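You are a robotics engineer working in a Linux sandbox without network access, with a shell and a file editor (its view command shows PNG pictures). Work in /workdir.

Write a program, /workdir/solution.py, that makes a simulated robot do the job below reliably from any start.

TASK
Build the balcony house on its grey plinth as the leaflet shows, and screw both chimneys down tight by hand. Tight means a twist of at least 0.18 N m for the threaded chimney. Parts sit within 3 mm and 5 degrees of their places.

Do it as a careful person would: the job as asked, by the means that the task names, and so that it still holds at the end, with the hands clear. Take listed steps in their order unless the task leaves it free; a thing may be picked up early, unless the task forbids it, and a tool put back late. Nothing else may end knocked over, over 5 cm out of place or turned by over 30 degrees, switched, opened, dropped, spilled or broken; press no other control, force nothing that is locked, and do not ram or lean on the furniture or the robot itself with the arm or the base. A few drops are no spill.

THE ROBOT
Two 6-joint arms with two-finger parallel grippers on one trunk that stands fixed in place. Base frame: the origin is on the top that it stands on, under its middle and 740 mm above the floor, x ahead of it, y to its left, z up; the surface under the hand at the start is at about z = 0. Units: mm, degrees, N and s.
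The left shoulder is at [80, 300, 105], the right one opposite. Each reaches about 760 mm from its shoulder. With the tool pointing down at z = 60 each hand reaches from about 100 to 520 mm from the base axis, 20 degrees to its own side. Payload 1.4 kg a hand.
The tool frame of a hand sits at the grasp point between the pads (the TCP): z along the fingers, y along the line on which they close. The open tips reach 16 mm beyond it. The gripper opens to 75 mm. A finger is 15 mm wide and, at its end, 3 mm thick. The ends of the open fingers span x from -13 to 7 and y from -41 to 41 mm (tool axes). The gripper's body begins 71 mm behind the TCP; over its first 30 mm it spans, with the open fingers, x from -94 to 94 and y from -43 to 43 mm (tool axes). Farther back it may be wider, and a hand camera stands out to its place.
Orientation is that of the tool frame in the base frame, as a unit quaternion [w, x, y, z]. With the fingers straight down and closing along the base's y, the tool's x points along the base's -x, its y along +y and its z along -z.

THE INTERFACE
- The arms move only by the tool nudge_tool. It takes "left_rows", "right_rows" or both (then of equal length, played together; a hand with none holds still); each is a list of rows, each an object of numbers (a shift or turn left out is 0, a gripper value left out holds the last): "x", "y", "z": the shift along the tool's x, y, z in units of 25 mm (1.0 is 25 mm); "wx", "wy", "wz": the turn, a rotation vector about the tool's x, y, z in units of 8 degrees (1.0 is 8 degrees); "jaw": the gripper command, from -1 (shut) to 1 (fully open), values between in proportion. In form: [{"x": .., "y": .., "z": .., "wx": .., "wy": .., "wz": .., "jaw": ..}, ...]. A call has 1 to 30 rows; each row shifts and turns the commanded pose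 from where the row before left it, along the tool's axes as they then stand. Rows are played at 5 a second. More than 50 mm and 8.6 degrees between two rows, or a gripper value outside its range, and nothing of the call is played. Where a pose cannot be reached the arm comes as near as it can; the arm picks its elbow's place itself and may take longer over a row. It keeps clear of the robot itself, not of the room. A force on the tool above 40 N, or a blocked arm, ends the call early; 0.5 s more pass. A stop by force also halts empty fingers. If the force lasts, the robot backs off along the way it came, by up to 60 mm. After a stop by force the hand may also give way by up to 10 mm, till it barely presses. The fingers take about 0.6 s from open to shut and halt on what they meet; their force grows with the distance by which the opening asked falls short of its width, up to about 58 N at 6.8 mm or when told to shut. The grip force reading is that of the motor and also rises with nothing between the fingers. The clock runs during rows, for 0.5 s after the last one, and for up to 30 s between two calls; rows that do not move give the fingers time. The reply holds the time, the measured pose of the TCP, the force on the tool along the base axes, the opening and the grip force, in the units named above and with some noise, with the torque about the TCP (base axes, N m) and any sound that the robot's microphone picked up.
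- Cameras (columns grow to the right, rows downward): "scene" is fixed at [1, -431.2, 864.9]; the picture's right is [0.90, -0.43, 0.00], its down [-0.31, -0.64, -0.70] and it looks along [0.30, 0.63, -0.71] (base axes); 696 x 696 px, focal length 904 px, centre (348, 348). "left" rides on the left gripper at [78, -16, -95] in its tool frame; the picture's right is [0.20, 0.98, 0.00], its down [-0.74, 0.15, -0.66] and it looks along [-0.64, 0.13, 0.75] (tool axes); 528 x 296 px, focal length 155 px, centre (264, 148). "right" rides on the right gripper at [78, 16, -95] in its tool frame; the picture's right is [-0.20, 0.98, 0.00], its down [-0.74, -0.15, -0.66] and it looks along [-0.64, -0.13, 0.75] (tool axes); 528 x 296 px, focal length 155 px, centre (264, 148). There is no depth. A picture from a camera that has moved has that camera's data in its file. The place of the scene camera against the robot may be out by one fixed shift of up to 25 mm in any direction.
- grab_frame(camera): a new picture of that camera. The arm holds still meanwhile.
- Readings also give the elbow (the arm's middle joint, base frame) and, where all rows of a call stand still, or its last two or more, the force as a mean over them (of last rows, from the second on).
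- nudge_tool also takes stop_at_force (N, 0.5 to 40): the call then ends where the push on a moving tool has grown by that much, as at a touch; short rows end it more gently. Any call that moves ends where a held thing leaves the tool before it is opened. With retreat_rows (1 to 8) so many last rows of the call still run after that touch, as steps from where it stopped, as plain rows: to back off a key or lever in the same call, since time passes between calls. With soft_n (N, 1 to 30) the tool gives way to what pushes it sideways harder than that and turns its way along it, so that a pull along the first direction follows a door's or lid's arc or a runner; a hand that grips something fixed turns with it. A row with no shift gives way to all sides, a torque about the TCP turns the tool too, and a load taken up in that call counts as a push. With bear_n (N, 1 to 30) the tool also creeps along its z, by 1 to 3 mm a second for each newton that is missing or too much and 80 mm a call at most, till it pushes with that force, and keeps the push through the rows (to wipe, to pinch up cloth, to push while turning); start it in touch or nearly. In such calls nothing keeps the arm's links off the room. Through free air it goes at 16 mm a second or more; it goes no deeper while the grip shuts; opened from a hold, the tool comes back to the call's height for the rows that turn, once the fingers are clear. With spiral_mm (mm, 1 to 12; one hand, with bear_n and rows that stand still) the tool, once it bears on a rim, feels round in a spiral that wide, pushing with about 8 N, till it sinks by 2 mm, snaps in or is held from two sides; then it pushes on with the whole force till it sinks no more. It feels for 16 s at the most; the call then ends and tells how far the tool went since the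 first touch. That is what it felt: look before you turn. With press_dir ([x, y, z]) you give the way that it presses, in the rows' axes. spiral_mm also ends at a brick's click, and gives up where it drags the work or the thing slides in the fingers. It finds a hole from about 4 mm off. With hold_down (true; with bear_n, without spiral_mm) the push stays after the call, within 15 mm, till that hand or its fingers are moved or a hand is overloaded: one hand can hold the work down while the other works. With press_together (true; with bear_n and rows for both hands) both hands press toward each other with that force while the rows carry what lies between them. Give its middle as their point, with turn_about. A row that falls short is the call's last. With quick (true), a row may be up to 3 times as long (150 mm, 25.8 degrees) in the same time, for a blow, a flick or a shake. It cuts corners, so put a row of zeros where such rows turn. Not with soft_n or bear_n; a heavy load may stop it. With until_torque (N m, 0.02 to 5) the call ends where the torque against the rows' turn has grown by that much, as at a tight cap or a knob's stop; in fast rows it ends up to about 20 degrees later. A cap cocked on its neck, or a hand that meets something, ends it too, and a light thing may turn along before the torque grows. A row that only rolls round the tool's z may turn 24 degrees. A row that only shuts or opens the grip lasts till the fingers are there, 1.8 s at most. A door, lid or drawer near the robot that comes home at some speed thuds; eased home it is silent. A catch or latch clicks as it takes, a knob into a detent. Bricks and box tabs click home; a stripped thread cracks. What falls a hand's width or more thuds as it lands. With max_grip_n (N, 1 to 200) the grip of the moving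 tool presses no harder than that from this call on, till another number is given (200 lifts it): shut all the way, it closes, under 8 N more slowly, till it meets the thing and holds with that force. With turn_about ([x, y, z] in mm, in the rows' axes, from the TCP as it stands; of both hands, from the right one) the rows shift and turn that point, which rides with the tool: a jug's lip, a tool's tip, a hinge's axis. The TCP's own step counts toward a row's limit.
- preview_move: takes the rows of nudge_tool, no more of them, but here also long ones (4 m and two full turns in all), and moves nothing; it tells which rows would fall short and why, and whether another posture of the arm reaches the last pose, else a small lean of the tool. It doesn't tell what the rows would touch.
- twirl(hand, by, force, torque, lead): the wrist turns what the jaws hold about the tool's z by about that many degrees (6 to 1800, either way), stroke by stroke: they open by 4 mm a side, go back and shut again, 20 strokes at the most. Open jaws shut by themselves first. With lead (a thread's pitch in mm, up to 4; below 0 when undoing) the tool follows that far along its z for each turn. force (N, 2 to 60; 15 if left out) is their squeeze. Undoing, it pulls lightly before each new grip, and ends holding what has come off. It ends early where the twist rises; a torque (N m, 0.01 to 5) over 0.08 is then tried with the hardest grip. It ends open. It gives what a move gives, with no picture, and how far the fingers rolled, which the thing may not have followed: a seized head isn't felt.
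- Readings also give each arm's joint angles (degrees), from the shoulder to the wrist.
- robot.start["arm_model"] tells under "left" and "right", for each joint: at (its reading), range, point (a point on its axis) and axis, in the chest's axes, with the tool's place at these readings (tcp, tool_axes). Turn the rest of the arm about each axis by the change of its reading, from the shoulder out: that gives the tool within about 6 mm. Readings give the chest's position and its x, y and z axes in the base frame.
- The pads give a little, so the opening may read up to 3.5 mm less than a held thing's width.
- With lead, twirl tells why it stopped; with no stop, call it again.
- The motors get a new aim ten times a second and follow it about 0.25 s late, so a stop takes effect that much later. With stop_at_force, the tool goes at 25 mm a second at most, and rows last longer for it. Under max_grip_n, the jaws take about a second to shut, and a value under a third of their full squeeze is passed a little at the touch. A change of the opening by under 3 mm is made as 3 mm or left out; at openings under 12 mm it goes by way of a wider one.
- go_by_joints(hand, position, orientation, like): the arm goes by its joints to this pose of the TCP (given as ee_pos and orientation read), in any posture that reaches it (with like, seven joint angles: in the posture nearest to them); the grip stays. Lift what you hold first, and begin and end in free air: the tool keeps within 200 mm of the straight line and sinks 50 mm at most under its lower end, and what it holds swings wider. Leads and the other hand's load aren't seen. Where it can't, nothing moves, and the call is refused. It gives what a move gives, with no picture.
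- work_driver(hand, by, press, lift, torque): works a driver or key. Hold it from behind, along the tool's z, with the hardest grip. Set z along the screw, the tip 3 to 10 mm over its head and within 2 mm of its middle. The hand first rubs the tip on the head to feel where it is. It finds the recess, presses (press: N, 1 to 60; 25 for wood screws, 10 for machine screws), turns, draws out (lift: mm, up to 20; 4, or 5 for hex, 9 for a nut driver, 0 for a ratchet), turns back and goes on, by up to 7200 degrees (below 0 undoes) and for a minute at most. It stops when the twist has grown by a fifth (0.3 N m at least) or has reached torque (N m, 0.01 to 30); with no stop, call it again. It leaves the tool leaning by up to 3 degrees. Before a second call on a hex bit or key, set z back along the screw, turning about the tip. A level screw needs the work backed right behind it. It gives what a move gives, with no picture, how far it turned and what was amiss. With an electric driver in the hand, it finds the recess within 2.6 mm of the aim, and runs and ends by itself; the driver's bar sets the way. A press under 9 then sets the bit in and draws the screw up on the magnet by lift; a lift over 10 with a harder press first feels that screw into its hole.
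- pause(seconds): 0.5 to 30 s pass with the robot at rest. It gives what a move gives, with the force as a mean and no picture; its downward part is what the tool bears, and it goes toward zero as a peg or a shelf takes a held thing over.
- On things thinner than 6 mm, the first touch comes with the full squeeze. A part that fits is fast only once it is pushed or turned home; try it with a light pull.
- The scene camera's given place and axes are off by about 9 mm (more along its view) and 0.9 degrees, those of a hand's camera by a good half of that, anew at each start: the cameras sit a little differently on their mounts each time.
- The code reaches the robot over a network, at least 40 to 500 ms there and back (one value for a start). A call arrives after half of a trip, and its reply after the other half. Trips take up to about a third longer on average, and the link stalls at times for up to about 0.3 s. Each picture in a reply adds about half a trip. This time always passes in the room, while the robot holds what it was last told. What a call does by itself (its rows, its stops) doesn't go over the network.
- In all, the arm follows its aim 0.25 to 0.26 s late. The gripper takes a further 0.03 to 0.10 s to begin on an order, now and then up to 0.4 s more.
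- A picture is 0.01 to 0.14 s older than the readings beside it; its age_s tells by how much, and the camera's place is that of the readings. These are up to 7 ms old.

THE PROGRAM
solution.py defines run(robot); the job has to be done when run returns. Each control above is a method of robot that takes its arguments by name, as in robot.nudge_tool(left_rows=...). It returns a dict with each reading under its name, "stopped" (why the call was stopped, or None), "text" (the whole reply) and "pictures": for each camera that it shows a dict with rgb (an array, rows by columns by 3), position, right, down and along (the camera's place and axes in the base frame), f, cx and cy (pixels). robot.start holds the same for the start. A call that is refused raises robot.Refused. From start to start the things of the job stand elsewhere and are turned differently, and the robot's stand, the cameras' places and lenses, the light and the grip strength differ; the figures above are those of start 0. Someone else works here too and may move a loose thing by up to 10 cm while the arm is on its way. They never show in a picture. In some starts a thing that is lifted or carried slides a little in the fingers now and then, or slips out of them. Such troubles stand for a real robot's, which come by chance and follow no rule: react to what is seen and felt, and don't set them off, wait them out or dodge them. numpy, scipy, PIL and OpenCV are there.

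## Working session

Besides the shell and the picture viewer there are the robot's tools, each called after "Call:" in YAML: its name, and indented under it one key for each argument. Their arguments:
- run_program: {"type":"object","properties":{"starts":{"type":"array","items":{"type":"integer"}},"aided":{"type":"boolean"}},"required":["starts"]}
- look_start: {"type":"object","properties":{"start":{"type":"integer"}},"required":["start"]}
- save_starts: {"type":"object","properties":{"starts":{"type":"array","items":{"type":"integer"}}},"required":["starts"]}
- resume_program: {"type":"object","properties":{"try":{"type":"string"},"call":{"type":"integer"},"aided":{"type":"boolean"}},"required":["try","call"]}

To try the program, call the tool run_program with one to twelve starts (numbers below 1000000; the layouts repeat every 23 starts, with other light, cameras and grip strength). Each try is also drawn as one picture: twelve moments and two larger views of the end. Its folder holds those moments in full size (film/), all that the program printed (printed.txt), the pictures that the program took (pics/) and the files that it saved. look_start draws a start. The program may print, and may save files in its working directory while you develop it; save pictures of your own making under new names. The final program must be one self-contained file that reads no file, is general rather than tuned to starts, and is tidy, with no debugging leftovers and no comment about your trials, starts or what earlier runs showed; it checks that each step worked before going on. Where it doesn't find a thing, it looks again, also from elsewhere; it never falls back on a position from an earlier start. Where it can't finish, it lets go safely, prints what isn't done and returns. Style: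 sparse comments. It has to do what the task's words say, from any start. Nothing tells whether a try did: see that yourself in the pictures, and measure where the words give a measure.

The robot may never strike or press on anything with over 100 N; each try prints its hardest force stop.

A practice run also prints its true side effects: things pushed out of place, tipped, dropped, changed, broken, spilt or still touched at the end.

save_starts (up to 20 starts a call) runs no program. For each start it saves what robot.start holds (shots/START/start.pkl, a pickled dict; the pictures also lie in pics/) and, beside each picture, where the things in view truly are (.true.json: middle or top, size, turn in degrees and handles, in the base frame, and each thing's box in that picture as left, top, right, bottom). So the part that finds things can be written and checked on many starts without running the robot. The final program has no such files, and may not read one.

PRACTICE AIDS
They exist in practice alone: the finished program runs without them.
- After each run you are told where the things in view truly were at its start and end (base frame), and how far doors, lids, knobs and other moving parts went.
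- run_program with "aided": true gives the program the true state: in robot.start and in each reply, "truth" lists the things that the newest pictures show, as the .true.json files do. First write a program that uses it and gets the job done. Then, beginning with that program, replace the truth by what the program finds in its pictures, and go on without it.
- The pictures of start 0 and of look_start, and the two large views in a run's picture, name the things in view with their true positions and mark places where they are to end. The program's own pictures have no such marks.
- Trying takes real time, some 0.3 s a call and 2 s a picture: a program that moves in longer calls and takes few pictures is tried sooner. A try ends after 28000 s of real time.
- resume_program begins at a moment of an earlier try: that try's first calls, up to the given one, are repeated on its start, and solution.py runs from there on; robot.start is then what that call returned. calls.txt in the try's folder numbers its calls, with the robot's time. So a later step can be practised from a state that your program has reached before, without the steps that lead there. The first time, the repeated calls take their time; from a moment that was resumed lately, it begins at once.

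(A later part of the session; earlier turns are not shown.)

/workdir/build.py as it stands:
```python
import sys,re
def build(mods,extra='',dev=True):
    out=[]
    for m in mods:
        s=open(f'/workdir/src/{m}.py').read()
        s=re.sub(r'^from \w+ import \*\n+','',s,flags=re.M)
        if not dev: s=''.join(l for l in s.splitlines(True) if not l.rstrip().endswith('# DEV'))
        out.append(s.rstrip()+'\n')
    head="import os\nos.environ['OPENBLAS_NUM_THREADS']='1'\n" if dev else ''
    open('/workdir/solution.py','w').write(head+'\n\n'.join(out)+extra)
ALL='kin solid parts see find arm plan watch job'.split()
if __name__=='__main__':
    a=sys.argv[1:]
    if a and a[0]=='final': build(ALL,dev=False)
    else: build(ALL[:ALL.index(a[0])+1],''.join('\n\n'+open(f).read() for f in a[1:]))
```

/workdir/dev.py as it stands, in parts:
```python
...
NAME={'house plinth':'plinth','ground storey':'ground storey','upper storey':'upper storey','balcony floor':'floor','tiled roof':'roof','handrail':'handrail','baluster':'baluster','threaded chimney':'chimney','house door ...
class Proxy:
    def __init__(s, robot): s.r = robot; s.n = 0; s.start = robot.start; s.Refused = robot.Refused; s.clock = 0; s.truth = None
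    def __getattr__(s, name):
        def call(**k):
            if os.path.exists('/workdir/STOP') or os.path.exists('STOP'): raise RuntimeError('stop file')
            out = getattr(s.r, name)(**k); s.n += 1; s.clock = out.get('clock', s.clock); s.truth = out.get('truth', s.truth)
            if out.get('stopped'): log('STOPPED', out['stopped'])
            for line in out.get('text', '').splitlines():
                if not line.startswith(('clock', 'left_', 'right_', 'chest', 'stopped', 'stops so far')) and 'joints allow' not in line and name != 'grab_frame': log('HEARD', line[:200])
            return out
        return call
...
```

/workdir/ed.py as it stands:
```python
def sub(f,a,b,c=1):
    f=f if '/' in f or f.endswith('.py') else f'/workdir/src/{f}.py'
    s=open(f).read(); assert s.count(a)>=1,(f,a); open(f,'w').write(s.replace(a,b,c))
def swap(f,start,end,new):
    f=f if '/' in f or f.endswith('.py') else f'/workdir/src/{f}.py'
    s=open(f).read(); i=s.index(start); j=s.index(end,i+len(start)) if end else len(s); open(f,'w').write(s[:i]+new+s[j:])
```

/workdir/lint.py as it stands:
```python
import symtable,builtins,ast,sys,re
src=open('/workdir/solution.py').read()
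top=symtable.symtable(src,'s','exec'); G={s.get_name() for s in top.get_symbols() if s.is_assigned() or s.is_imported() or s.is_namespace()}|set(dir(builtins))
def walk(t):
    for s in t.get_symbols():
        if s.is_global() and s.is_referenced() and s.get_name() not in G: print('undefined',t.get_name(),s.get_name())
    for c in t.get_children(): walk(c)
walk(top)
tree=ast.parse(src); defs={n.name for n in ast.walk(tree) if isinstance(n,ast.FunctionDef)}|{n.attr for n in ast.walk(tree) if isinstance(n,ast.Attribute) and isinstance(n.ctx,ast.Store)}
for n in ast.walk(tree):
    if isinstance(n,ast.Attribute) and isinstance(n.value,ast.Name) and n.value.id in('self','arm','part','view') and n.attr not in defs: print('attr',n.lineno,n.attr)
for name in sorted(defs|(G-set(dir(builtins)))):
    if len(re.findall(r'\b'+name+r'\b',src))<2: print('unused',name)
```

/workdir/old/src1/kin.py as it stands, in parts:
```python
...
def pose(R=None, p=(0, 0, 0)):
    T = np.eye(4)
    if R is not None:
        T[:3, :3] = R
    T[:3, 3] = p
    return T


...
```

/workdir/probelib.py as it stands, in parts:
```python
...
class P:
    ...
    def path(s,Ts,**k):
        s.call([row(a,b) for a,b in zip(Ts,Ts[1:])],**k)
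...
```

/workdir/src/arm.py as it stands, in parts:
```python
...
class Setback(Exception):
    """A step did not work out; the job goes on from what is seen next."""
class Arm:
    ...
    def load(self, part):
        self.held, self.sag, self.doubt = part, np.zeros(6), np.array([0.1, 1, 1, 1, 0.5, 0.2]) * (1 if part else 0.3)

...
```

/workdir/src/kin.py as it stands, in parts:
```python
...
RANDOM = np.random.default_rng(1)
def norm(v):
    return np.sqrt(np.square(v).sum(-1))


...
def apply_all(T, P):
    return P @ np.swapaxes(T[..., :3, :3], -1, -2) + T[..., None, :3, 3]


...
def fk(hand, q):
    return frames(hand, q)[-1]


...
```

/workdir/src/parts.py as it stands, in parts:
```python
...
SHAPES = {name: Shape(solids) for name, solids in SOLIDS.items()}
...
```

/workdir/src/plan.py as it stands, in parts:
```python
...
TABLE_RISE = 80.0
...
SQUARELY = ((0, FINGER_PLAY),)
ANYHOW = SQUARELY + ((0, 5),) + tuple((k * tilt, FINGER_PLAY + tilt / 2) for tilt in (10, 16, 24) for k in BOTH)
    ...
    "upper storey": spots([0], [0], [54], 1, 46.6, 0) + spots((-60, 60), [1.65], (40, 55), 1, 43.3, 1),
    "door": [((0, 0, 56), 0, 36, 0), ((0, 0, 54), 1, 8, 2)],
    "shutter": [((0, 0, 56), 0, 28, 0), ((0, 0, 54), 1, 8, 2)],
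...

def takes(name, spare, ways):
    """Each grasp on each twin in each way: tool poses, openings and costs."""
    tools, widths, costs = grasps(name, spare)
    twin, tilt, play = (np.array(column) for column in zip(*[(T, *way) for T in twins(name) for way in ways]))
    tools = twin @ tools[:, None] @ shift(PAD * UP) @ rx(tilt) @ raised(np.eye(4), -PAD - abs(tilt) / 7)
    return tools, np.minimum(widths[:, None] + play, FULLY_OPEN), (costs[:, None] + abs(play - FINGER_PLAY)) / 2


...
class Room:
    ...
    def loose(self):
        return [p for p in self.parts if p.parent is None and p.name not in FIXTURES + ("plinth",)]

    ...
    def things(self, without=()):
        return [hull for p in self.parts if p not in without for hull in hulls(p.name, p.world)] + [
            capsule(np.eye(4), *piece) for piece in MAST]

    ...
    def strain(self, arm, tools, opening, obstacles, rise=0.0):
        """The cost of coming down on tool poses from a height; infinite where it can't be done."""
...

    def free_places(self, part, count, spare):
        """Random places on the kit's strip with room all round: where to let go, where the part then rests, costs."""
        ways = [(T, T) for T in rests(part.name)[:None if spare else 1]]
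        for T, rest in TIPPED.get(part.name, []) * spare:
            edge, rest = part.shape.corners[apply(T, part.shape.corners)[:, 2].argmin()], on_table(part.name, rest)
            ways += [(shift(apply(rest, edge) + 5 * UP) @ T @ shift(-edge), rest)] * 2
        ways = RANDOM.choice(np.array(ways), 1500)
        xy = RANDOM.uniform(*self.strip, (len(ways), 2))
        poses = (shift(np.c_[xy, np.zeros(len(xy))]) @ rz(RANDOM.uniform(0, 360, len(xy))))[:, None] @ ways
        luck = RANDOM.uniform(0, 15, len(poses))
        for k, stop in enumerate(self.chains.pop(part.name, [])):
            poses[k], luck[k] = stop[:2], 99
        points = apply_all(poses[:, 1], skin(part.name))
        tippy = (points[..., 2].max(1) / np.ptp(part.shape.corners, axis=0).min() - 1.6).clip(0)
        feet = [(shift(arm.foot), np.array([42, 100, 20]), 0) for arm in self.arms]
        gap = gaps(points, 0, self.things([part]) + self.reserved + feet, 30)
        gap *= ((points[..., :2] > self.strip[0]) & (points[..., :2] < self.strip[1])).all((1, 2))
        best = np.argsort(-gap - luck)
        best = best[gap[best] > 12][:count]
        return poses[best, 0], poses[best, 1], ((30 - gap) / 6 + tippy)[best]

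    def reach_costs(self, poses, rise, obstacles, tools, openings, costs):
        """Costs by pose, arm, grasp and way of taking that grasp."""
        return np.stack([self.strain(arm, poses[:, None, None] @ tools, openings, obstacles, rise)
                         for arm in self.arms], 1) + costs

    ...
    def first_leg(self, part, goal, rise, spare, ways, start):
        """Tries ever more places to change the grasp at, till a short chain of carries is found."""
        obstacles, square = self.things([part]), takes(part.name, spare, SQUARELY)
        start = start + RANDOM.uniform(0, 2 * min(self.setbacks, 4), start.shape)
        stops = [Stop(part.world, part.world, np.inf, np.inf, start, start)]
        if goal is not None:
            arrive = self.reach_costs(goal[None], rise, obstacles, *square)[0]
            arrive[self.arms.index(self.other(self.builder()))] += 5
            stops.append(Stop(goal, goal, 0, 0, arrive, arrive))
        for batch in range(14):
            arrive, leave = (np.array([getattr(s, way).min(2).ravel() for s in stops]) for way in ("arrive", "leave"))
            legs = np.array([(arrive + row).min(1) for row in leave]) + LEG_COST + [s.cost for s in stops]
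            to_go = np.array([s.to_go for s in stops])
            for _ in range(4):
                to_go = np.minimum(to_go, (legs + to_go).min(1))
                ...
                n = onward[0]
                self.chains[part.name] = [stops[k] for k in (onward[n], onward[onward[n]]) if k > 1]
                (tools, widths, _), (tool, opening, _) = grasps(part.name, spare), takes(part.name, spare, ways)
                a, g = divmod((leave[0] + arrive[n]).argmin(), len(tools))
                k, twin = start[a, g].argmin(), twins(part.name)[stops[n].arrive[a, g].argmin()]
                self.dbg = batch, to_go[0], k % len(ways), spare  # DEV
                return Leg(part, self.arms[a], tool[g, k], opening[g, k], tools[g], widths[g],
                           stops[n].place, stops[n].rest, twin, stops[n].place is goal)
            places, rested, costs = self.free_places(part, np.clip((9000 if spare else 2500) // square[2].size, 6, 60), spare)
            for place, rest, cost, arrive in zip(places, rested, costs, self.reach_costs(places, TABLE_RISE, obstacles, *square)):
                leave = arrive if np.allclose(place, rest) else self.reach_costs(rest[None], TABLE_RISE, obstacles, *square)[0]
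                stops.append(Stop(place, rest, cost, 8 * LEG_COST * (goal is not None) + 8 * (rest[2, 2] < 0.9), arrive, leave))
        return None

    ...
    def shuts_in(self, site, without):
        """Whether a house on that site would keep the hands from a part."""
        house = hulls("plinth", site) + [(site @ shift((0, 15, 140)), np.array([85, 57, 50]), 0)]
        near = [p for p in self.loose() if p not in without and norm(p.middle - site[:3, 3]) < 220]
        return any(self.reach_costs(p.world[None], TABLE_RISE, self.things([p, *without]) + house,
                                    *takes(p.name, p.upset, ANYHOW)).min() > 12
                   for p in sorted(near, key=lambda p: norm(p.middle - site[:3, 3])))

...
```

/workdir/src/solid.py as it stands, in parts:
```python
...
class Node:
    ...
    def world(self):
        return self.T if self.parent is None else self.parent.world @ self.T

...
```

```bash
cd /workdir && cat > /tmp/e6.py <<'EOF'
from ed import *
sub('plan','def takes(name, spare, ways):','@functools.lru_cache(6)\ndef takes(name, spare, ways):')
swap('plan','    def reach_costs(','        start = start + RANDOM','''    def reach_costs(self, name, poses, obstacles, rise=TABLE_RISE, spare=False, ways=SQUARELY):
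        """Costs by pose, arm, grasp and way of taking that grasp."""
        tools, openings, costs = takes(name, spare, ways)
        tools, top = poses[..., None, None, :, :] @ tools, apply_all(poses, SHAPES[name].corners)[..., 2].max(-1)
        costs = np.where(top[..., None, None] - tools[..., 2, 3] < TABLE_RISE - 35, costs, np.inf)
        return np.stack([costs + self.strain(arm, tools, openings, obstacles, rise) for arm in self.arms], -3)

    def blocker(self, part, pose, **how):
        """A loose part that keeps the hands from a pose."""
        near = sorted((p for p in self.loose() if p is not part), key=lambda p: norm(p.middle - pose[:3, 3]))
        for k, other in enumerate(near[:7]):
            if self.reach_costs(part.name, pose, self.things([part] + near[:k + 1]), **how).min() < np.inf:
                return other
        raise Setback(f"neither hand can get at the {part.name} or its place")

    def next_leg(self, part, goal=None, rise=0.0, depth=0):
        """The next carry that brings a part nearer to its goal, or with none out of the way."""
        obstacles = self.things([part])
        if depth > 3:
            raise Setback(f"the {part.name} is hemmed in")
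        if goal is not None and self.reach_costs(part.name, goal, obstacles, rise).min() == np.inf:
            return self.next_leg(self.blocker(part, goal, rise=rise), depth=depth + 1)
        for spare, ways in itertools.product((False, True)[part.upset:], (SQUARELY, ANYHOW)):
            start = self.reach_costs(part.name, part.world, obstacles, spare=spare, ways=ways)
            leg = start.min() < np.inf and self.first_leg(part, goal, rise, spare, ways, start)
            if leg:
                return leg
        return self.next_leg(self.blocker(part, part.world, spare=True, ways=ANYHOW), depth=depth + 1)

    def first_leg(self, part, goal, rise, spare, ways, start):
        """Tries ever more places to change the grasp at, till a short chain of carries is found."""
        reach = functools.partial(self.reach_costs, part.name, obstacles=self.things([part]), spare=spare)
        count = np.clip((9000 if spare else 2500) * len(ways) // start[0].size, 6, 60)
''')
sub('plan','self.reach_costs(goal[None], rise, obstacles, *square)[0]','reach(goal, rise=rise)')
sub('plan','np.clip((9000 if spare else 2500) // square[2].size, 6, 60), spare)','count, spare)')
sub('plan','self.reach_costs(places, TABLE_RISE, obstacles, *square)','reach(places)')
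sub('plan','self.reach_costs(rest[None], TABLE_RISE, obstacles, *square)[0]','reach(rest)')
swap('plan','self.reach_costs(p.world[None], TABLE_RISE, self.things([p, *without])','                   for p in sorted(near','self.reach_costs(p.name, p.world, self.things([p, *without]) + house, spare=p.upset, ways=ANYHOW).min() > 12\n')
EOF
python /tmp/e6.py; timeout 300 python dry.py "range(0,12)" > /tmp/a.txt 2>&1 & timeout 300 python dry.py "range(12,23)" > /tmp/b.txt 2>&1; wait; cat /tmp/a.txt /tmp/b.txt | cut -d' ' -f1,2,7- | cut -c1-200;  python build.py job dev.py && python lint.py
```

```text
0 4s n17 low0.28 DRAG31/21 grol0 GROl56 DOOl56 FLOl35 uppl7 UPPl49 SHUl49 SHUl49 BALl42 BALl14 BALl7 BALl35 HANl7 ROOl49 CHIl42 CHIl42
1 3s n17 low0.18 uppr42 DRAG15/38 grol14 GROr56 DOOr56 FLOr35 UPPr49 SHUr42 SHUr42 BALr14 BALr28 BALr42 BALr35 HANr49 ROOr56 CHIr42 CHIr42
2 4s n17 low0.34 DRAG6/26 grol0 GROl56 DOOl56 flol0 FLOl35 UPPl56 SHUl49 SHUl56F BALl7 BALl14 BALl28 BALl35 HANl7 ROOl42 CHIl42 CHIl42
3 3s n16 low0.17 DRAG16/18 GROr56 DOOr56 FLOr35 UPPl63 SHUr42 SHUr49 BALr0 BALr7 BALr35 BALr42 HANr21 rool0 ROOr42 CHIr42 CHIr42
4 4s n18 low0.41 DRAG30/19 grol0 GROr56 DOOr56 FLOr35 uppl42 UPPr49 SHUr49 SHUr42 BALr14 BALr7 BALr7 BALr(w13 38>52 up[0 0 1]) hanl7 HANr7 ROOr56 CHIr42 CHIr42
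5 4s n17 low0.29 DRAG9/39 grol14 GROl56 DOOl56 flol0 FLOl35 UPPl49 SHUl42 SHUl56 BALl7 BALl28 BALl7 BALl28 HANl42 ROOl42 CHIl42 CHIl42
6 4s n18 low0.27 DRAG22/35 grol0 GROl56 DOOl56 flol0 FLOl35 uppl7^ UPPl42 SHUl42 SHUl56 BALl0 BALl21 BALl42 BALl28 HANl7 ROOl42 CHIl42 CHIl42
7 4s n17 low0.24 DRAG4/43 GROr56 DOOr56 flol7 FLOr35 uppl35 UPPr49 SHUr42 SHUr49 BALr0 BALr28 BALr35 BALr42 HANr7 ROOr56 CHIr42 CHIr42
8 4s n17 low0.27 DRAG22/53 GROl56 DOOl56 FLOl35 uppl0 UPPl49 SHUl42 SHUl56 BALl0 BALl7 BALl7 BALl35 HANl7 ROOl42T3 CHIl42 chir42^ CHIl42
9 4s n17 low0.30 DRAG53/22 grol7 GROl56 DOOl56 FLOl35 uppl21 UPPl49 SHUl49 SHUl49 BALl14^ BALl7 BALl7 BALl49 HANl7 ROOl49 CHIl42 CHIl28
10 4s n16 low0.27 DRAG75/15 grol0 GROl56 DOOl56 FLOl35 UPPl49 SHUl49 SHUl56F BALl7 BALl7 BALl42 BALl42 HANl7 ROOl42 CHIl42 CHIl42
11 4s n17 low0.17 DRAG24/61 grol0 GROl56 DOOl56 FLOl28 uppl14 UPPl42 SHUl49 SHUl49 BALl28 BALl28 BALl28 BALl42 HANl7 ROOl49 CHIl42 CHIl42
12 4s n17 low0.19 hanr7 DRAG25/39 grol42 GROr56 DOOr56 FLOr35 UPPr42 SHUr49 SHUr42 BALr14 BALr28 BALr28 BALr0 HANr7 ROOr56 CHIr42 CHIr42
13 4s n16 low0.24 DRAG16/75 GROl63 DOOr56 FLOr35 uppl42 UPPr42 SHUr42 SHUr49 BALr0 BALr7 BALr7 BALr28 HANr28 ROOr56 CHIr42 CHIr42
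14 5s n18 low0.39 ball21 DRAG26/42 grol0 GROl56 DOOl56 FLOl28 uppl7 UPPl49 SHUl42 SHUl56 BALl7 BALl7 BALl42 BALl28 HANl7 ROOl42 CHIl42 CHIl42
15 4s n17 low0.24 DRAG51/34 grol14 GROr56 DOOr56 FLOr35 uppl35 UPPr49 SHUr42 SHUr42 BALr7^ BALr7 BALr28 BALr0 HANr21 ROOr56 CHIr42 CHIr42
16 4s n16 low0.30 DRAG35/25 GROr56 DOOr56 flol0 FLOr35 UPPl56T4 SHUr42 SHUr56 BALr7 BALr28 BALr28 BALr35 HANr7 rool0 ROOr42 CHIl49
17 4s n17 low0.17 DRAG8/23 grol0 GROl56 DOOl56 FLOl28 uppl21 UPPl49 SHUl49 SHUl63 BALl7 BALl35 BALl28 BALr28 HANl7 ROOl49 CHIl42 CHIl42
18 3s n15 low0.20 grol7 GROl56 DOOl56 FLOl35 UPPl49 SHUl49 SHUr49 BALl35 BALl7 BALl7 BALl42 HANl7 ROOl42 CHIl42 CHIl42
19 4s n18 low0.28 DRAG39/21 grol0 GROr56 DOOr56 FLOr35 uppr14 UPPr35 SHUr49 SHUr42 BALr28 BALr28 BALr28 BALr7 HANr7 rool35 ROOr42 CHIr42 CHIr42
20 4s n17 low0.20 hanl0 DRAG13/42 grol0 GROl56 DOOl56 FLOl35 UPPl49 SHUl42 SHUl56 BALl0 BALl7 BALl7 BALl42 HANl7 ROOl49 CHIl42 CHIl42
21 4s n16 low0.31 DRAG24/14 grol0 GROl42 DOOl56 FLOl35 UPPl42T6^ SHUl49 SHUl49 BALl35 BALl7 BALl42 BALl35 HANl7 ROOl42 CHIl42 CHIl42
22 4s n17 low0.21 DRAG7/78 grol7 GROl56 DOOl56 FLOl35 uppl0 UPPl49 SHUl49 SHUl56F BALl7 BALl42 BALl49 BALl42 HANl28 ROOl42 CHIl42 CHIl42
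unused __getattr__
unused io
unused persistent_id
unused persistent_load
```

```bash
cd /workdir && python - <<'EOF'
from ed import *
sub('plan','((0, 0, 54), 1, 8, 2)','((0, 0, 54), 1, 8, 5)',2)
EOF
python build.py job dev.py; echo '{"steps": 2, "inject": {"2": ["doo"]}, "clock": 700}' > cfg.json
```

```text
(no output)
```

Call:
run_program:
  starts: [2,4]
  aided: true

```text
start 2: the program ran to its end; ended at 479 s after 243 calls; force stops 0; side effects: none; picture: runs/017_start2/film.png
truly, at the start (base frame, mm): house plinth middle [363.0, 122.0, 106.0], turned -91.0 degrees; ground storey middle [254.0, 496.0, 35.0], turned -111.0 degrees; balcony floor middle [210.0, 302.0, 9.0], turned 161.0 degrees; upper storey middle [617.0, 406.0, 36.0], turned -43.0 degrees; tiled roof middle [409.0, 497.0, 18.0], turned -71.0 degrees; house door middle [430.0, -105.0, 38.0], turned -90.0 degrees; balcony shutter middle [430.0, -47.0, 38.0], turned -90.0 degrees; balcony shutter middle [430.0, -163.0, 38.0], turned -90.0 degrees; baluster middle [510.0, 141.0, 20.0], turned 120.0 degrees; baluster middle [378.0, 294.0, 20.0], turned 1.0 degrees; baluster middle [379.0, 11.0, 20.0], turned 159.0 degrees; baluster middle [318.0, 11.0, 20.0], turned -10.0 degrees; handrail middle [467.0, 245.0, 6.0], turned -98.0 degrees; threaded chimney middle [225.0, 13.0, 15.0], turned 13.0 degrees; threaded chimney middle [216.0, 85.0, 15.0], turned -97.0 degrees; bus roof middle [380.0, -305.0, 13.0], turned 0.0 degrees
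truly, at the end (base frame, mm): house plinth middle [370.0, 128.0, 106.0], turned -68.0 degrees; ground storey middle [396.0, 139.0, 55.0], turned -69.0 degrees; balcony floor middle [210.0, 302.0, 9.0], turned 161.0 degrees; upper storey middle [617.0, 406.0, 36.0], turned -43.0 degrees; tiled roof middle [409.0, 497.0, 18.0], turned -71.0 degrees; house door middle [382.0, 133.0, 57.0], turned -68.0 degrees; balcony shutter middle [430.0, -47.0, 38.0], turned -90.0 degrees; balcony shutter middle [430.0, -163.0, 38.0], turned -90.0 degrees; baluster middle [510.0, 141.0, 20.0], turned 120.0 degrees; baluster middle [378.0, 294.0, 20.0], turned 1.0 degrees; baluster middle [379.0, 11.0, 20.0], turned 159.0 degrees; baluster middle [311.0, 44.0, 7.0], turned 12.0 degrees; handrail middle [467.0, 245.0, 6.0], turned -98.0 degrees; threaded chimney middle [225.0, 13.0, 15.0], turned 13.0 degrees; threaded chimney middle [216.0, 85.0, 15.0], turned -97.0 degrees; bus chassis middle [215.0, -580.0, 19.0], turned -90.0 degrees
Setback: injected drop

start 4: the program ran to its end; ended at 383 s after 195 calls; force stops 0; side effects: none; picture: runs/017_start4/film.png
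truly, at the start (base frame, mm): house plinth middle [412.0, -196.0, 106.0], turned -105.0 degrees; ground storey middle [182.0, 181.0, 35.0], turned 90.0 degrees; balcony floor middle [296.0, 1.0, 9.0], turned -93.0 degrees; upper storey middle [470.0, 23.0, 36.0], turned -88.0 degrees; tiled roof middle [364.0, 216.0, 18.0], turned -112.0 degrees; house door middle [430.0, -405.0, 38.0], turned -90.0 degrees; balcony shutter middle [430.0, -347.0, 38.0], turned -90.0 degrees; balcony shutter middle [430.0, -463.0, 38.0], turned -90.0 degrees; baluster middle [277.0, -355.0, 20.0], turned 152.0 degrees; baluster middle [258.0, -182.0, 20.0], turned 43.0 degrees; baluster middle [319.0, -390.0, 6.0], turned -90.0 degrees; baluster middle [228.0, -251.0, 20.0], turned 45.0 degrees; handrail middle [416.0, 24.0, 6.0], turned 88.0 degrees; threaded chimney middle [161.0, -108.0, 15.0], turned 101.0 degrees; threaded chimney middle [218.0, -349.0, 15.0], turned -124.0 degrees; lacquer tin middle [490.0, 345.0, 31.0], turned -90.0 degrees
truly, at the end (base frame, mm): house plinth middle [385.0, -191.0, 106.0], turned -123.0 degrees; ground storey middle [408.0, -206.0, 55.0], turned -123.0 degrees; balcony floor middle [296.0, 1.0, 9.0], turned -93.0 degrees; upper storey middle [470.0, 23.0, 36.0], turned -88.0 degrees; tiled roof middle [364.0, 216.0, 18.0], turned -112.0 degrees; house door middle [395.0, -198.0, 57.0], turned -123.0 degrees; balcony shutter middle [430.0, -347.0, 38.0], turned -90.0 degrees; balcony shutter middle [430.0, -463.0, 38.0], turned -90.0 degrees; baluster middle [277.0, -355.0, 20.0], turned 152.0 degrees; baluster middle [258.0, -182.0, 20.0], turned 43.0 degrees; baluster middle [319.0, -390.0, 6.0], turned -90.0 degrees; baluster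 middle [228.0, -251.0, 20.0], turned 45.0 degrees; handrail middle [416.0, 24.0, 6.0], turned 88.0 degrees; threaded chimney middle [161.0, -108.0, 15.0], turned 101.0 degrees; threaded chimney middle [218.0, -349.0, 15.0], turned -124.0 degrees; leaflet middle [621.0, -215.0, 133.0], turned -89.0 degrees
```

```bash
cd /workdir; grep -v '^     [a-z]' runs/017_start2/log.txt | tr -s ' ' | grep -v -e ' house ' | cut -c1-170 | sed 's/ cpu[0-9]*//' | head -90; grep -e sighted -e located -e searched -e hunted runs/017_start4/log.txt | cut -c1-200
```

```text
[8 14s] first sight 17 ['door rack']
[25 49s] mount left [ 2.58 -1.91 4.83 0.13 0.45 -0.05] [ 0.93 160.84]
[42 85s] mount right [-3.59 -0.85 2.55 -0.64 0.12 -0.43] [ 0.87 151.76]
[42 85s] reviewed 16 17 ['door rack']
[42 85s] hunted []
[65 156s] calibrated 25 [ 0.85 14985.03] [] rms [0.1 0.14 0.12 0.04 0.04 0.04]
[65 156s] drag planned [10.2 25.55]
[67 165s] refind plinth [ 0.13 0.26 0.22 -0.1 0. -0.13] [0.83 0.8 ] [ 0.84 1. 238.34]
[69 167s] refind plinth [ 0.01 0.03 -0.13 0.01 0. 0.03] [0.86] [ 0.86 0.99 242.17]
[71 170s] at grasp [ 0.27 -0.01 1.38 -0.05 0.13 0.06] [-0.01 -0.07 -1.4 ]
[72 171s] shut 8.7 8.4 [-0.07 -0.04 -1.6 ]
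[74 176s] dragged [ 4.79 1.56 -0.38 0.02 -0.52 -1.67] 8.7
[79 180s] LEG ground storey left [219.14 530.51] pinch [-42. 1.65 54. ] lean 0.0 [ 1. 30.54 0. 0. ]
[81 188s] refind ground storey [-0.35 0.23 -0.14 0.06 -0.05 -0.02] [0.9 0.86] [ 0.9 0.94 124.13]
[84 190s] refind ground storey [ 0.1 0.44 -0.07 0.01 0.05 -0.08] [0.88] [ 0.88 1. 159.51]
[86 193s] at grasp [ 0.57 0.55 1.36 0.12 0.01 -0.24] [-0.72 -0.33 -1.36]
[87 195s] shut 42.8 43.3 [-0.81 -0.54 -2.23]
[89 196s] hold ground storey [-0.5 0.07 -1.88 -0.14 -0.21 -0.18] [3.91] [array([ 0.85, 158.63])]
[91 201s] hold ground storey [-0.52 0.13 -1.81 -0.14 -0.31 -0.16] [4.02] [array([ 0.88, 158.35])]
[95 206s] lower -2.5 [ 0.05 -0.86 2.53] [ 0.02 0.01 -0.24] [-0.7 -0.6 2.1]
[99 210s] refind ground storey [-0.13 -0.55 0.1 0.01 0.03 -0.04] [0.89 0.85] [ 0.89 0.94 127.8 ]
[99 210s] LEG ground storey left final pinch [-54. 1.65 40. ] lean 56.0 [ 0. 16.24 0. 0. ]
[101 217s] refind ground storey [-0.03 -0.13 -0.17 0.05 -0.18 -0.06] [0.8 0.76] [ 0.87 0.77 94.85]
[103 219s] refind ground storey [ 0.11 -0.02 -0.07 0.1 0.01 -0.02] [0.63] [ 0.85 0.59 111.66]
[108 224s] at grasp [ 2.13 0.19 0.94 0.47 -0.24 -0.41] [-0.4 0.2 -2.3]
[109 226s] shut 42.8 43.3 [-0.56 0.36 -2.3 ]
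[111 228s] hold ground storey [-2.43 0.02 -1.24 -0.09 -1.39 0.77] [3.55] [array([ 0.91, 92.28])]
[115 233s] hold ground storey [-2.19 0.05 -1.31 -0.14 0.3 0.18] [3.32] [array([ 0.83, 90.94]), array([ 0.75, 415.18])]
[120 238s] hold ground storey [-2.17 0.05 -1.36 -0.17 0.36 0.15] [3.29] [array([ 0.83, 90.4 ]), array([ 0.76, 412.6 ])]
[126 246s] TRUE rel [ -0.28 -1.7 191.3 ] 0.0 tilt 1 est [ -0.43 -1.22 191.96] [-0.26 0.64 -0.24] plinth [370.0, 128.0, 106.0] -68.0
[127 247s] lower 182.3 [-0.55 -0.07 -1.21] [0.24 0.6 0.03] [ 1.9 1.1 -1.1]
[128 249s] lower 145.34 [-0.09 0.46 0.74] [-0.11 0.83 0.06] [ 2. 0.4 -1.2]
[129 251s] lower 108.38 [-0.83 0.4 0.08] [-0.09 0.32 0.07] [ 1.6 0.7 -1.6]
[130 252s] lower 71.42 [-0.11 0.13 -1.61] [-0.08 0.87 -0.14] [-0.6 0.4 -1.2]
[131 254s] lower 34.46 [-0.39 0.2 0.08] [-0.09 0.75 0.16] [ 0.4 0.6 -1.2]
[132 256s] lower -2.5 [ 1.13 -0.3 3.05] [-0.17 0.36 -0.14] [-2.1 -0.1 1. ]
[133 257s] TRUE rel [0.47 0.15 0.3 ] 0.0 tilt 0 est [1.05 0.56 0.87] [-0.42 -0.09 -0.25] plinth [370.0, 128.0, 106.0] -68.0
[138 260s] gauge ground storey [ 0.66 0.47 0.74 -0.17 -0.13 -0.48] 0.82 [(0.82, 0.7), (0.81, 0.8), (0.7, 2.0)] [ 0.7 0.9 451.78]
[138 260s] TRUE rel [0.47 0.15 0.3 ] 0.0 tilt 0 est [0.58 0.57 0.74] [-0.17 -0.13 -0.48] plinth [370.0, 128.0, 106.0] -68.0
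[138 260s] LEG door left final pinch [ 0. 0. 56.] lean 56.0 [ 0. 16.92 0. 0. ]
[141 272s] refind door [ 0.27 0.16 -0.06 0.08 -0. 0.4 ] [0.77 0.74] [ 0.78 0.98 86.84]
[144 274s] refind door [-0.13 0.49 0.09 0.01 0.01 -0.13] [0.81] [ 0.81 0.92 110.11]
[151 282s] at grasp [-0.71 -1.16 0.13 -0.05 -0.13 0.22] [ 0.5 -1.16 0.52]
[152 284s] shut 35.0 36 [ 0.87 -0.89 -0.43]
[155 285s] hold door [-0.61 -0.02 -1.47 -0.57 -1.74 0.57] [3.65] [array([ 0.85, 131.37])]
[156 288s] INJECT door 6 14 [316.07 -3.71 112.81]
[158 291s] SETBACK injected drop
[158 291s] vs truth chi -10,-0,0/22 | flo -10,1,-0/-0 | gro -9,1,-0/-0 | roo -9,0,-0/0 | chi -10,0,0/22 | pli -10,0,0/0 | upp -9,1,-0/0 | shu -10,-0,-0/-0 | bal -14
[172 326s] stock baluster [308.05 11.34 19.69] 0.02 [ 0.13 0.02 51.13] [844.8, 154.6]
[172 326s] sighted door 0.82 [ 308.08 -115.31 3.79] [ 0.02 -1. 0. ]
[180 348s] located door 0.78 [ 307.68 -115.67 5.17] [ 0.01 -1. -0.02] 0.0 [ 0.78 0.92 443.51]
[180 348s] sighted baluster 0.65 [300.74 43.85 6.63] [-0.34 0.94 -0.03]
[189 378s] located baluster 0.59 [301.38 44.19 6.1 ] [-0.31 0.95 0.01] 0.0 [ 0.59 0.98 200.02]
[189 378s] searched [305.28 47.44 25. ] []
[189 378s] LEG door right [147.74 -99.54] pinch [ 0. -3.4 12. ] lean 90.0 [ 2. 38.63 0. 1. ]
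[192 393s] refind door [ 0.56 1.68 0.22 0.98 -0.27 0.53] [0.87 0.83] [ 0.87 0.9 85.67]
[197 398s] refind door [-0.2 -0.07 0.07 0.03 -0.01 -0.01] [0.79] [ 0.79 0.91 101.01]
[199 400s] at grasp [ 0.99 -0.02 0.25 -0.16 0.24 0.26] [-0.28 -0.95 -0.25]
[200 402s] shut 35.0 36.0 [ 0.42 -0.87 -0.57]
[202 403s] hold door [-1.57 0.13 -1.11 -0.04 1.08 -0.23] [3.11] [array([ 0.84, 80.26])]
[204 408s] hold door [-1.5 0.07 -1.32 0.01 1.62 -0.34] [3.2] [array([ 0.86, 80.35])]
[206 411s] lower -2.5 [-0.41 -1.13 3.46] [-0.08 0.01 0.12] [-0.8 -1. 5.9]
[210 415s] refind door [-1.05 -0.06 0.9 0.03 -0.5 -0. ] [0.86 0.82] [ 0.86 0.94 77.11]
[210 415s] LEG door left final pinch [ 0. 5.8 52. ] lean 52.5 [ 0. 20.87 0. 1. ]
[215 433s] refind door [ 0.2 0.12 0.04 0.02 -0.18 0.01] [0.76 0.72] [ 0.76 0.93 86.25]
[217 435s] refind door [-0.2 0.08 -0.22 -0.01 -0.02 0.01] [0.83] [ 0.83 0.88 84.98]
[219 438s] at grasp [ 0.07 -0.14 -0.07 -0.21 -0.16 0.16] [-0.1 -0.14 0.01]
[220 439s] shut 34.7 36.0 [-0.44 -0.35 -0.31]
[223 440s] hold door [-0.79 0.08 0.57 0.24 0.4 -0.09] [2.87] [array([ 0.82, 63.81])]
[226 448s] hold door [-0.68 0.06 0.33 0.33 0.07 -0.16] [3.07] [array([ 0.86, 73.11]), array([ 0.85, 11.59])]
[229 451s] hold door [-0.64 0.07 0.23 0.33 0.09 -0.17] [3.09] [array([ 0.85, 71.52]), array([ 0.88, 14.63])]
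[230 453s] TRUE rel [-0.59 -0.03 71.16] 0.0 tilt 0 est [-0.32 -0.28 70.69] plinth [370.0, 128.0, 106.0] -68.0
[231 454s] lower 55.3 [0.04 0.89 0.66] [-0.06 -0.32 0.12] [ 0.2 -0.9 0.5]
[232 456s] lower 22.0 [-0.09 1.83 0.24] [-0.04 -0.17 0.21] [-0.8 -0.9 0.9]
[233 457s] TRUE rel [-1.52 0.35 23.16] 0.0 tilt 0 est [-1.62 0.81 22.68] plinth [370.0, 128.0, 106.0] -68.0
[237 460s] gauge door [ 0.3 0.64 10.09 -0.43 0.48 -0.1 ] 0.81 [(0.71, 2.4), (0.73, 4.5), (0.79, 6.6), (0.8, 8.3)] [ 0.16 0.68 45.38]
[237 460s] TRUE rel [-0.59 -0.03 1.16] 0.0 tilt 0 est [-0.6 -0.84 10.09] plinth [370.0, 128.0, 106.0] -68.0
[243 478s] gauge door [-0.19 -0.35 1.58 -0.25 -0.24 0.02] 0.68 [(0.73, 1.0), (0.68, 1.6), (0.52, 6.6), (0.47, 7.1)] [ 0.19 0.34 106.4 ]
[243 478s] TRUE rel [-0.59 -0.03 1.16] 0.0 tilt 0 est [0.32 0.22 1.58] plinth [370.0, 128.0, 106.0] -68.0
[243 478s] Traceback (most recent call last):
 File "solution.py", line 2475, in run
 job.build()
 ~~~~~~~~~^^
 File "solution.py", line 2352, in build
 self.advance(self.undone()[0])
 ~~~~~~~~~~~~^^^^^^^^^^^^^^^^^^
 File "solution.py", line 2462, in advance
 if STEPS.index(step) >= CFG.get('steps', 99) or PROXY.clock > CFG.get('clock', 1e9): raise RuntimeError('enough')
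 ^^^^^^^^^^^^^^^^^^^^^^^^^^^^
RuntimeError: enough
[45 92s cpu15] hunted ['baluster']
[61 139s cpu18] sighted baluster 0.66 [ 324.49 -388.73    7.32] [0.02 1.   0.  ]
[70 161s cpu21] located baluster 0.65 [ 324.57 -389.01    6.88] [0.05 1.   0.  ] 0.0 [  0.65   1.   126.42]
[70 161s cpu21] searched [ 430. -300.   25.] []
```

```bash
cd /workdir && cat > mv.py <<'EOF'
import sys,pickle,numpy as np; sys.path.insert(0,'src')
from kin import *
np.set_printoptions(precision=2,suppress=True,linewidth=220)
M=pickle.load(open(f'runs/{sys.argv[1]}/moves.pkl','rb')); a,b=int(sys.argv[2]),int(sys.argv[3]); last={}
for n,h,rows,w,q,aim,sag,f,held in M:
    if a<=n<=b and h in last: print(n,rows,'ask',w-last[h][0],'daim',aim-last[h][1],'got',q-last[h][0],'lead',aim-q-sag,'mm',(fk(h,q)-fk(h,w))[:3,3].round(1))
    last[h]=q,aim
EOF
python mv.py 017_start2 116 127 | tr -s ' '; python mv.py 017_start2 142 152 | tr -s ' '
```

```text
116 2 ask [-1.03 -2.45 6.73 -6.7 -3.3 -1.02] daim [-1.24 -2.4 7.08 -6.05 -3.04 -1.42] got [-1.02 -2.54 7.47 -6.66 -2.36 -0.67] lead [-0.26 -0.39 -0.16 -0.47 -1.32 -0.77] mm [-1.1 2. -5.3]
117 1 ask [ 0.1 0.63 -1.43 0.7 0.05 0.14] daim [ 0.3 1.52 -2.05 1.58 0.56 0.74] got [ 0.21 0.29 -0.54 0.45 0.23 0.29] lead [-0.17 0.81 -1.47 0.67 -0.73 -0.25] mm [-1.9 -0.2 -3.2]
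118 1 ask [-0.29 -0.2 -0.2 -0.5 -1.16 -0.64] daim [-0.36 -1.25 -0.02 -1.53 -0.89 -0.81] got [-0.29 -0.04 -0.75 -0.04 -0.29 -0.65] lead [-0.24 -0.39 -0.53 -0.88 -1.34 -0.4 ] mm [0.8 2.1 0.2]
121 1 ask [-0.24 -0.47 1.56 -1.24 -0.87 0.04] daim [-0.25 -0.56 2.67 -0.8 -0.29 0.39] got [-0.26 -0.69 1.93 -1.16 -0.11 0.21] lead [-0.23 -0.26 0.21 -0.52 -1.29 -0.23] mm [-0.9 1.8 -2.2]
122 1 ask [ 0.38 0.15 -0.25 -0.29 0.18 0.51] daim [ 0.85 0.6 -1.11 -0.28 1.37 1.16] got [ 0.39 0.04 -0.03 -0.24 0.25 0.96] lead [ 0.23 0.3 -0.78 -0.54 -0.01 -0.03] mm [-1.2 -0. -0.9]
123 1 ask [-0.06 0.19 -0.34 0.17 -1.02 -1.13] daim [-0.17 0.32 -0.29 0.81 -1.38 -1.52] got [ 0.14 0.56 -0.98 0.76 -0.22 -0.97] lead [-0.08 0.07 -0.1 -0.5 -1.18 -0.58] mm [ 0.5 0.7 -0.4]
124 1 ask [ 0.16 -0.13 0.14 -0.17 0.08 0.22] daim [ 0.36 -0.41 0.51 -0.16 0.66 1.05] got [ 0.03 -0.03 0.08 0.03 0.01 0.17] lead [ 0.25 -0.32 0.34 -0.69 -0.35 0.34] mm [-0.1 0.6 -0.4]
125 1 ask [-0.23 -0.34 0.56 -0.63 -0.81 -0.33] daim [-0.69 -0.5 0.8 -0.52 -0.84 -1.09] got [-0.26 -0.32 1.01 -0.58 -0.41 -0.43] lead [-0.17 -0.5 0.13 -0.62 -0.78 -0.32] mm [-0.4 1.1 -3.3]
126 1 ask [-0.08 0.37 -0.76 0.49 -0.04 -0.11] daim [-0.1 1.34 -1.47 1.53 -0.03 -0.16] got [-0.01 0.15 -0.13 0.23 0.03 -0.25] lead [-0.26 0.7 -1.21 0.68 -0.75 -0.22] mm [-0.9 -0.2 -2.2]
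127 3 ask [-0.26 -1.14 3.86 -3.48 -0.43 0.34] daim [-0.26 -2.32 5.49 -4.57 -0.33 0.88] got [-0.15 -0.85 3.61 -2.95 -0.15 0.38] lead [-0.37 -0.77 0.84 -0.95 -0.94 0.27] mm [-0.4 0.1 -1.3]
142 3 ask [ 0.31 0.84 11.39 -11.75 0.43 0.7 ] daim [ 0.29 0.73 12.68 -11.73 0.45 0.67] got [ 0.31 0.23 11.87 -11.98 0.35 0.61] lead [ 0.32 1.08 0.1 -0.19 0.61 0.51] mm [-0.6 0.8 2.8]
146 3 ask [ 0.09 1.52 3.47 -4.67 0.05 0.05] daim [ 0.01 1.05 3.86 -4.84 -0.48 -0.69] got [ 0.13 1.3 3.89 -4.79 0.08 -0.11] lead [ 0.2 0.72 0.16 -0.3 0.06 -0.07] mm [-0.9 1. -0.4]
147 1 ask [-0.03 0.31 -0.51 0.18 -0.02 -0.04] daim [-0.09 0.27 -1.33 0.72 -0.04 -0.09] got [ 0.01 0.27 -0.16 0.04 0.11 -0.1 ] lead [ 0.1 0.68 -0.93 0.36 -0.1 -0.06] mm [-0.6 0.9 -1.4]
148 1 ask [-0. 0.25 -0.47 0.22 0. -0. ] daim [-0.01 0.22 -0.36 0.27 0. -0.01] got [-0.05 0.29 -0.86 0.27 0. 0.07] lead [ 0.15 0.6 -0.43 0.36 -0.1 -0.14] mm [ 1.1 -1. 2. ]
149 1 ask [-0.01 -0.36 0.6 -0.24 -0.01 -0.02] daim [-0.04 -1.44 1.6 -1. -0.01 -0.03] got [-0.11 -0.11 0.15 -0.07 -0.03 0.01] lead [ 0.23 -0.72 1.03 -0.57 -0.09 -0.19] mm [ 1.3 -0.5 0.2]
150 1 ask [-0.03 -0.3 0.5 -0.22 -0.02 -0.04] daim [-0.09 -0.25 0.35 -0.2 -0.04 -0.07] got [ 0. 0. 0.05 -0.1 -0.04 -0.14] lead [ 0.13 -0.98 1.33 -0.66 -0.08 -0.12] mm [ 0.4 -1.3 -0.2]
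151 1 ask [-0.04 -0.31 0.53 -0.24 -0.02 -0.04] daim [-0.09 -0.2 0.16 -0.2 -0.04 -0.09] got [-0.04 0.07 -0.16 0.21 0.09 0.11] lead [ 0.08 -1.24 1.65 -1.07 -0.21 -0.32] mm [ 0.8 -0.9 0.1]
152 1 ask [ 0. -0.38 0.69 -0.45 -0.11 -0.15] daim [0. 0. 0. 0. 0. 0.] got [ 0.06 -0.24 0.88 -1.16 0.13 -0.23] lead [ 0.02 -1. 0.77 0.09 -0.34 -0.09] mm [ 0.7 -1. -0.8]
```

```bash
cd /workdir && python - <<'EOF'
from ed import *
sub('dev.py',"            out = getattr(s.r, name)(**k)","            TRIM(0)\n            out = getattr(s.r, name)(**k)")
sub('dev.py',"class Proxy:","import ctypes; TRIM = ctypes.CDLL(None).malloc_trim\nclass Proxy:")
import json
json.dump({"clock":2700,"inject":{"19":["gro","shu","bal","chi"],"21":["flo","upp","han","roo"],"11":["doo","bal","bal","roo","chi"],"18":["gro","upp","shu","han"],"22":["flo","shu","bal","han","chi"]},"noscrew":["11","18","22","21"]},open('cfg.json','w'))
EOF
python build.py job dev.py && python lint.py; cp -r src old/src_018
```

```text
unused __getattr__
unused io
unused persistent_id
unused persistent_load
```

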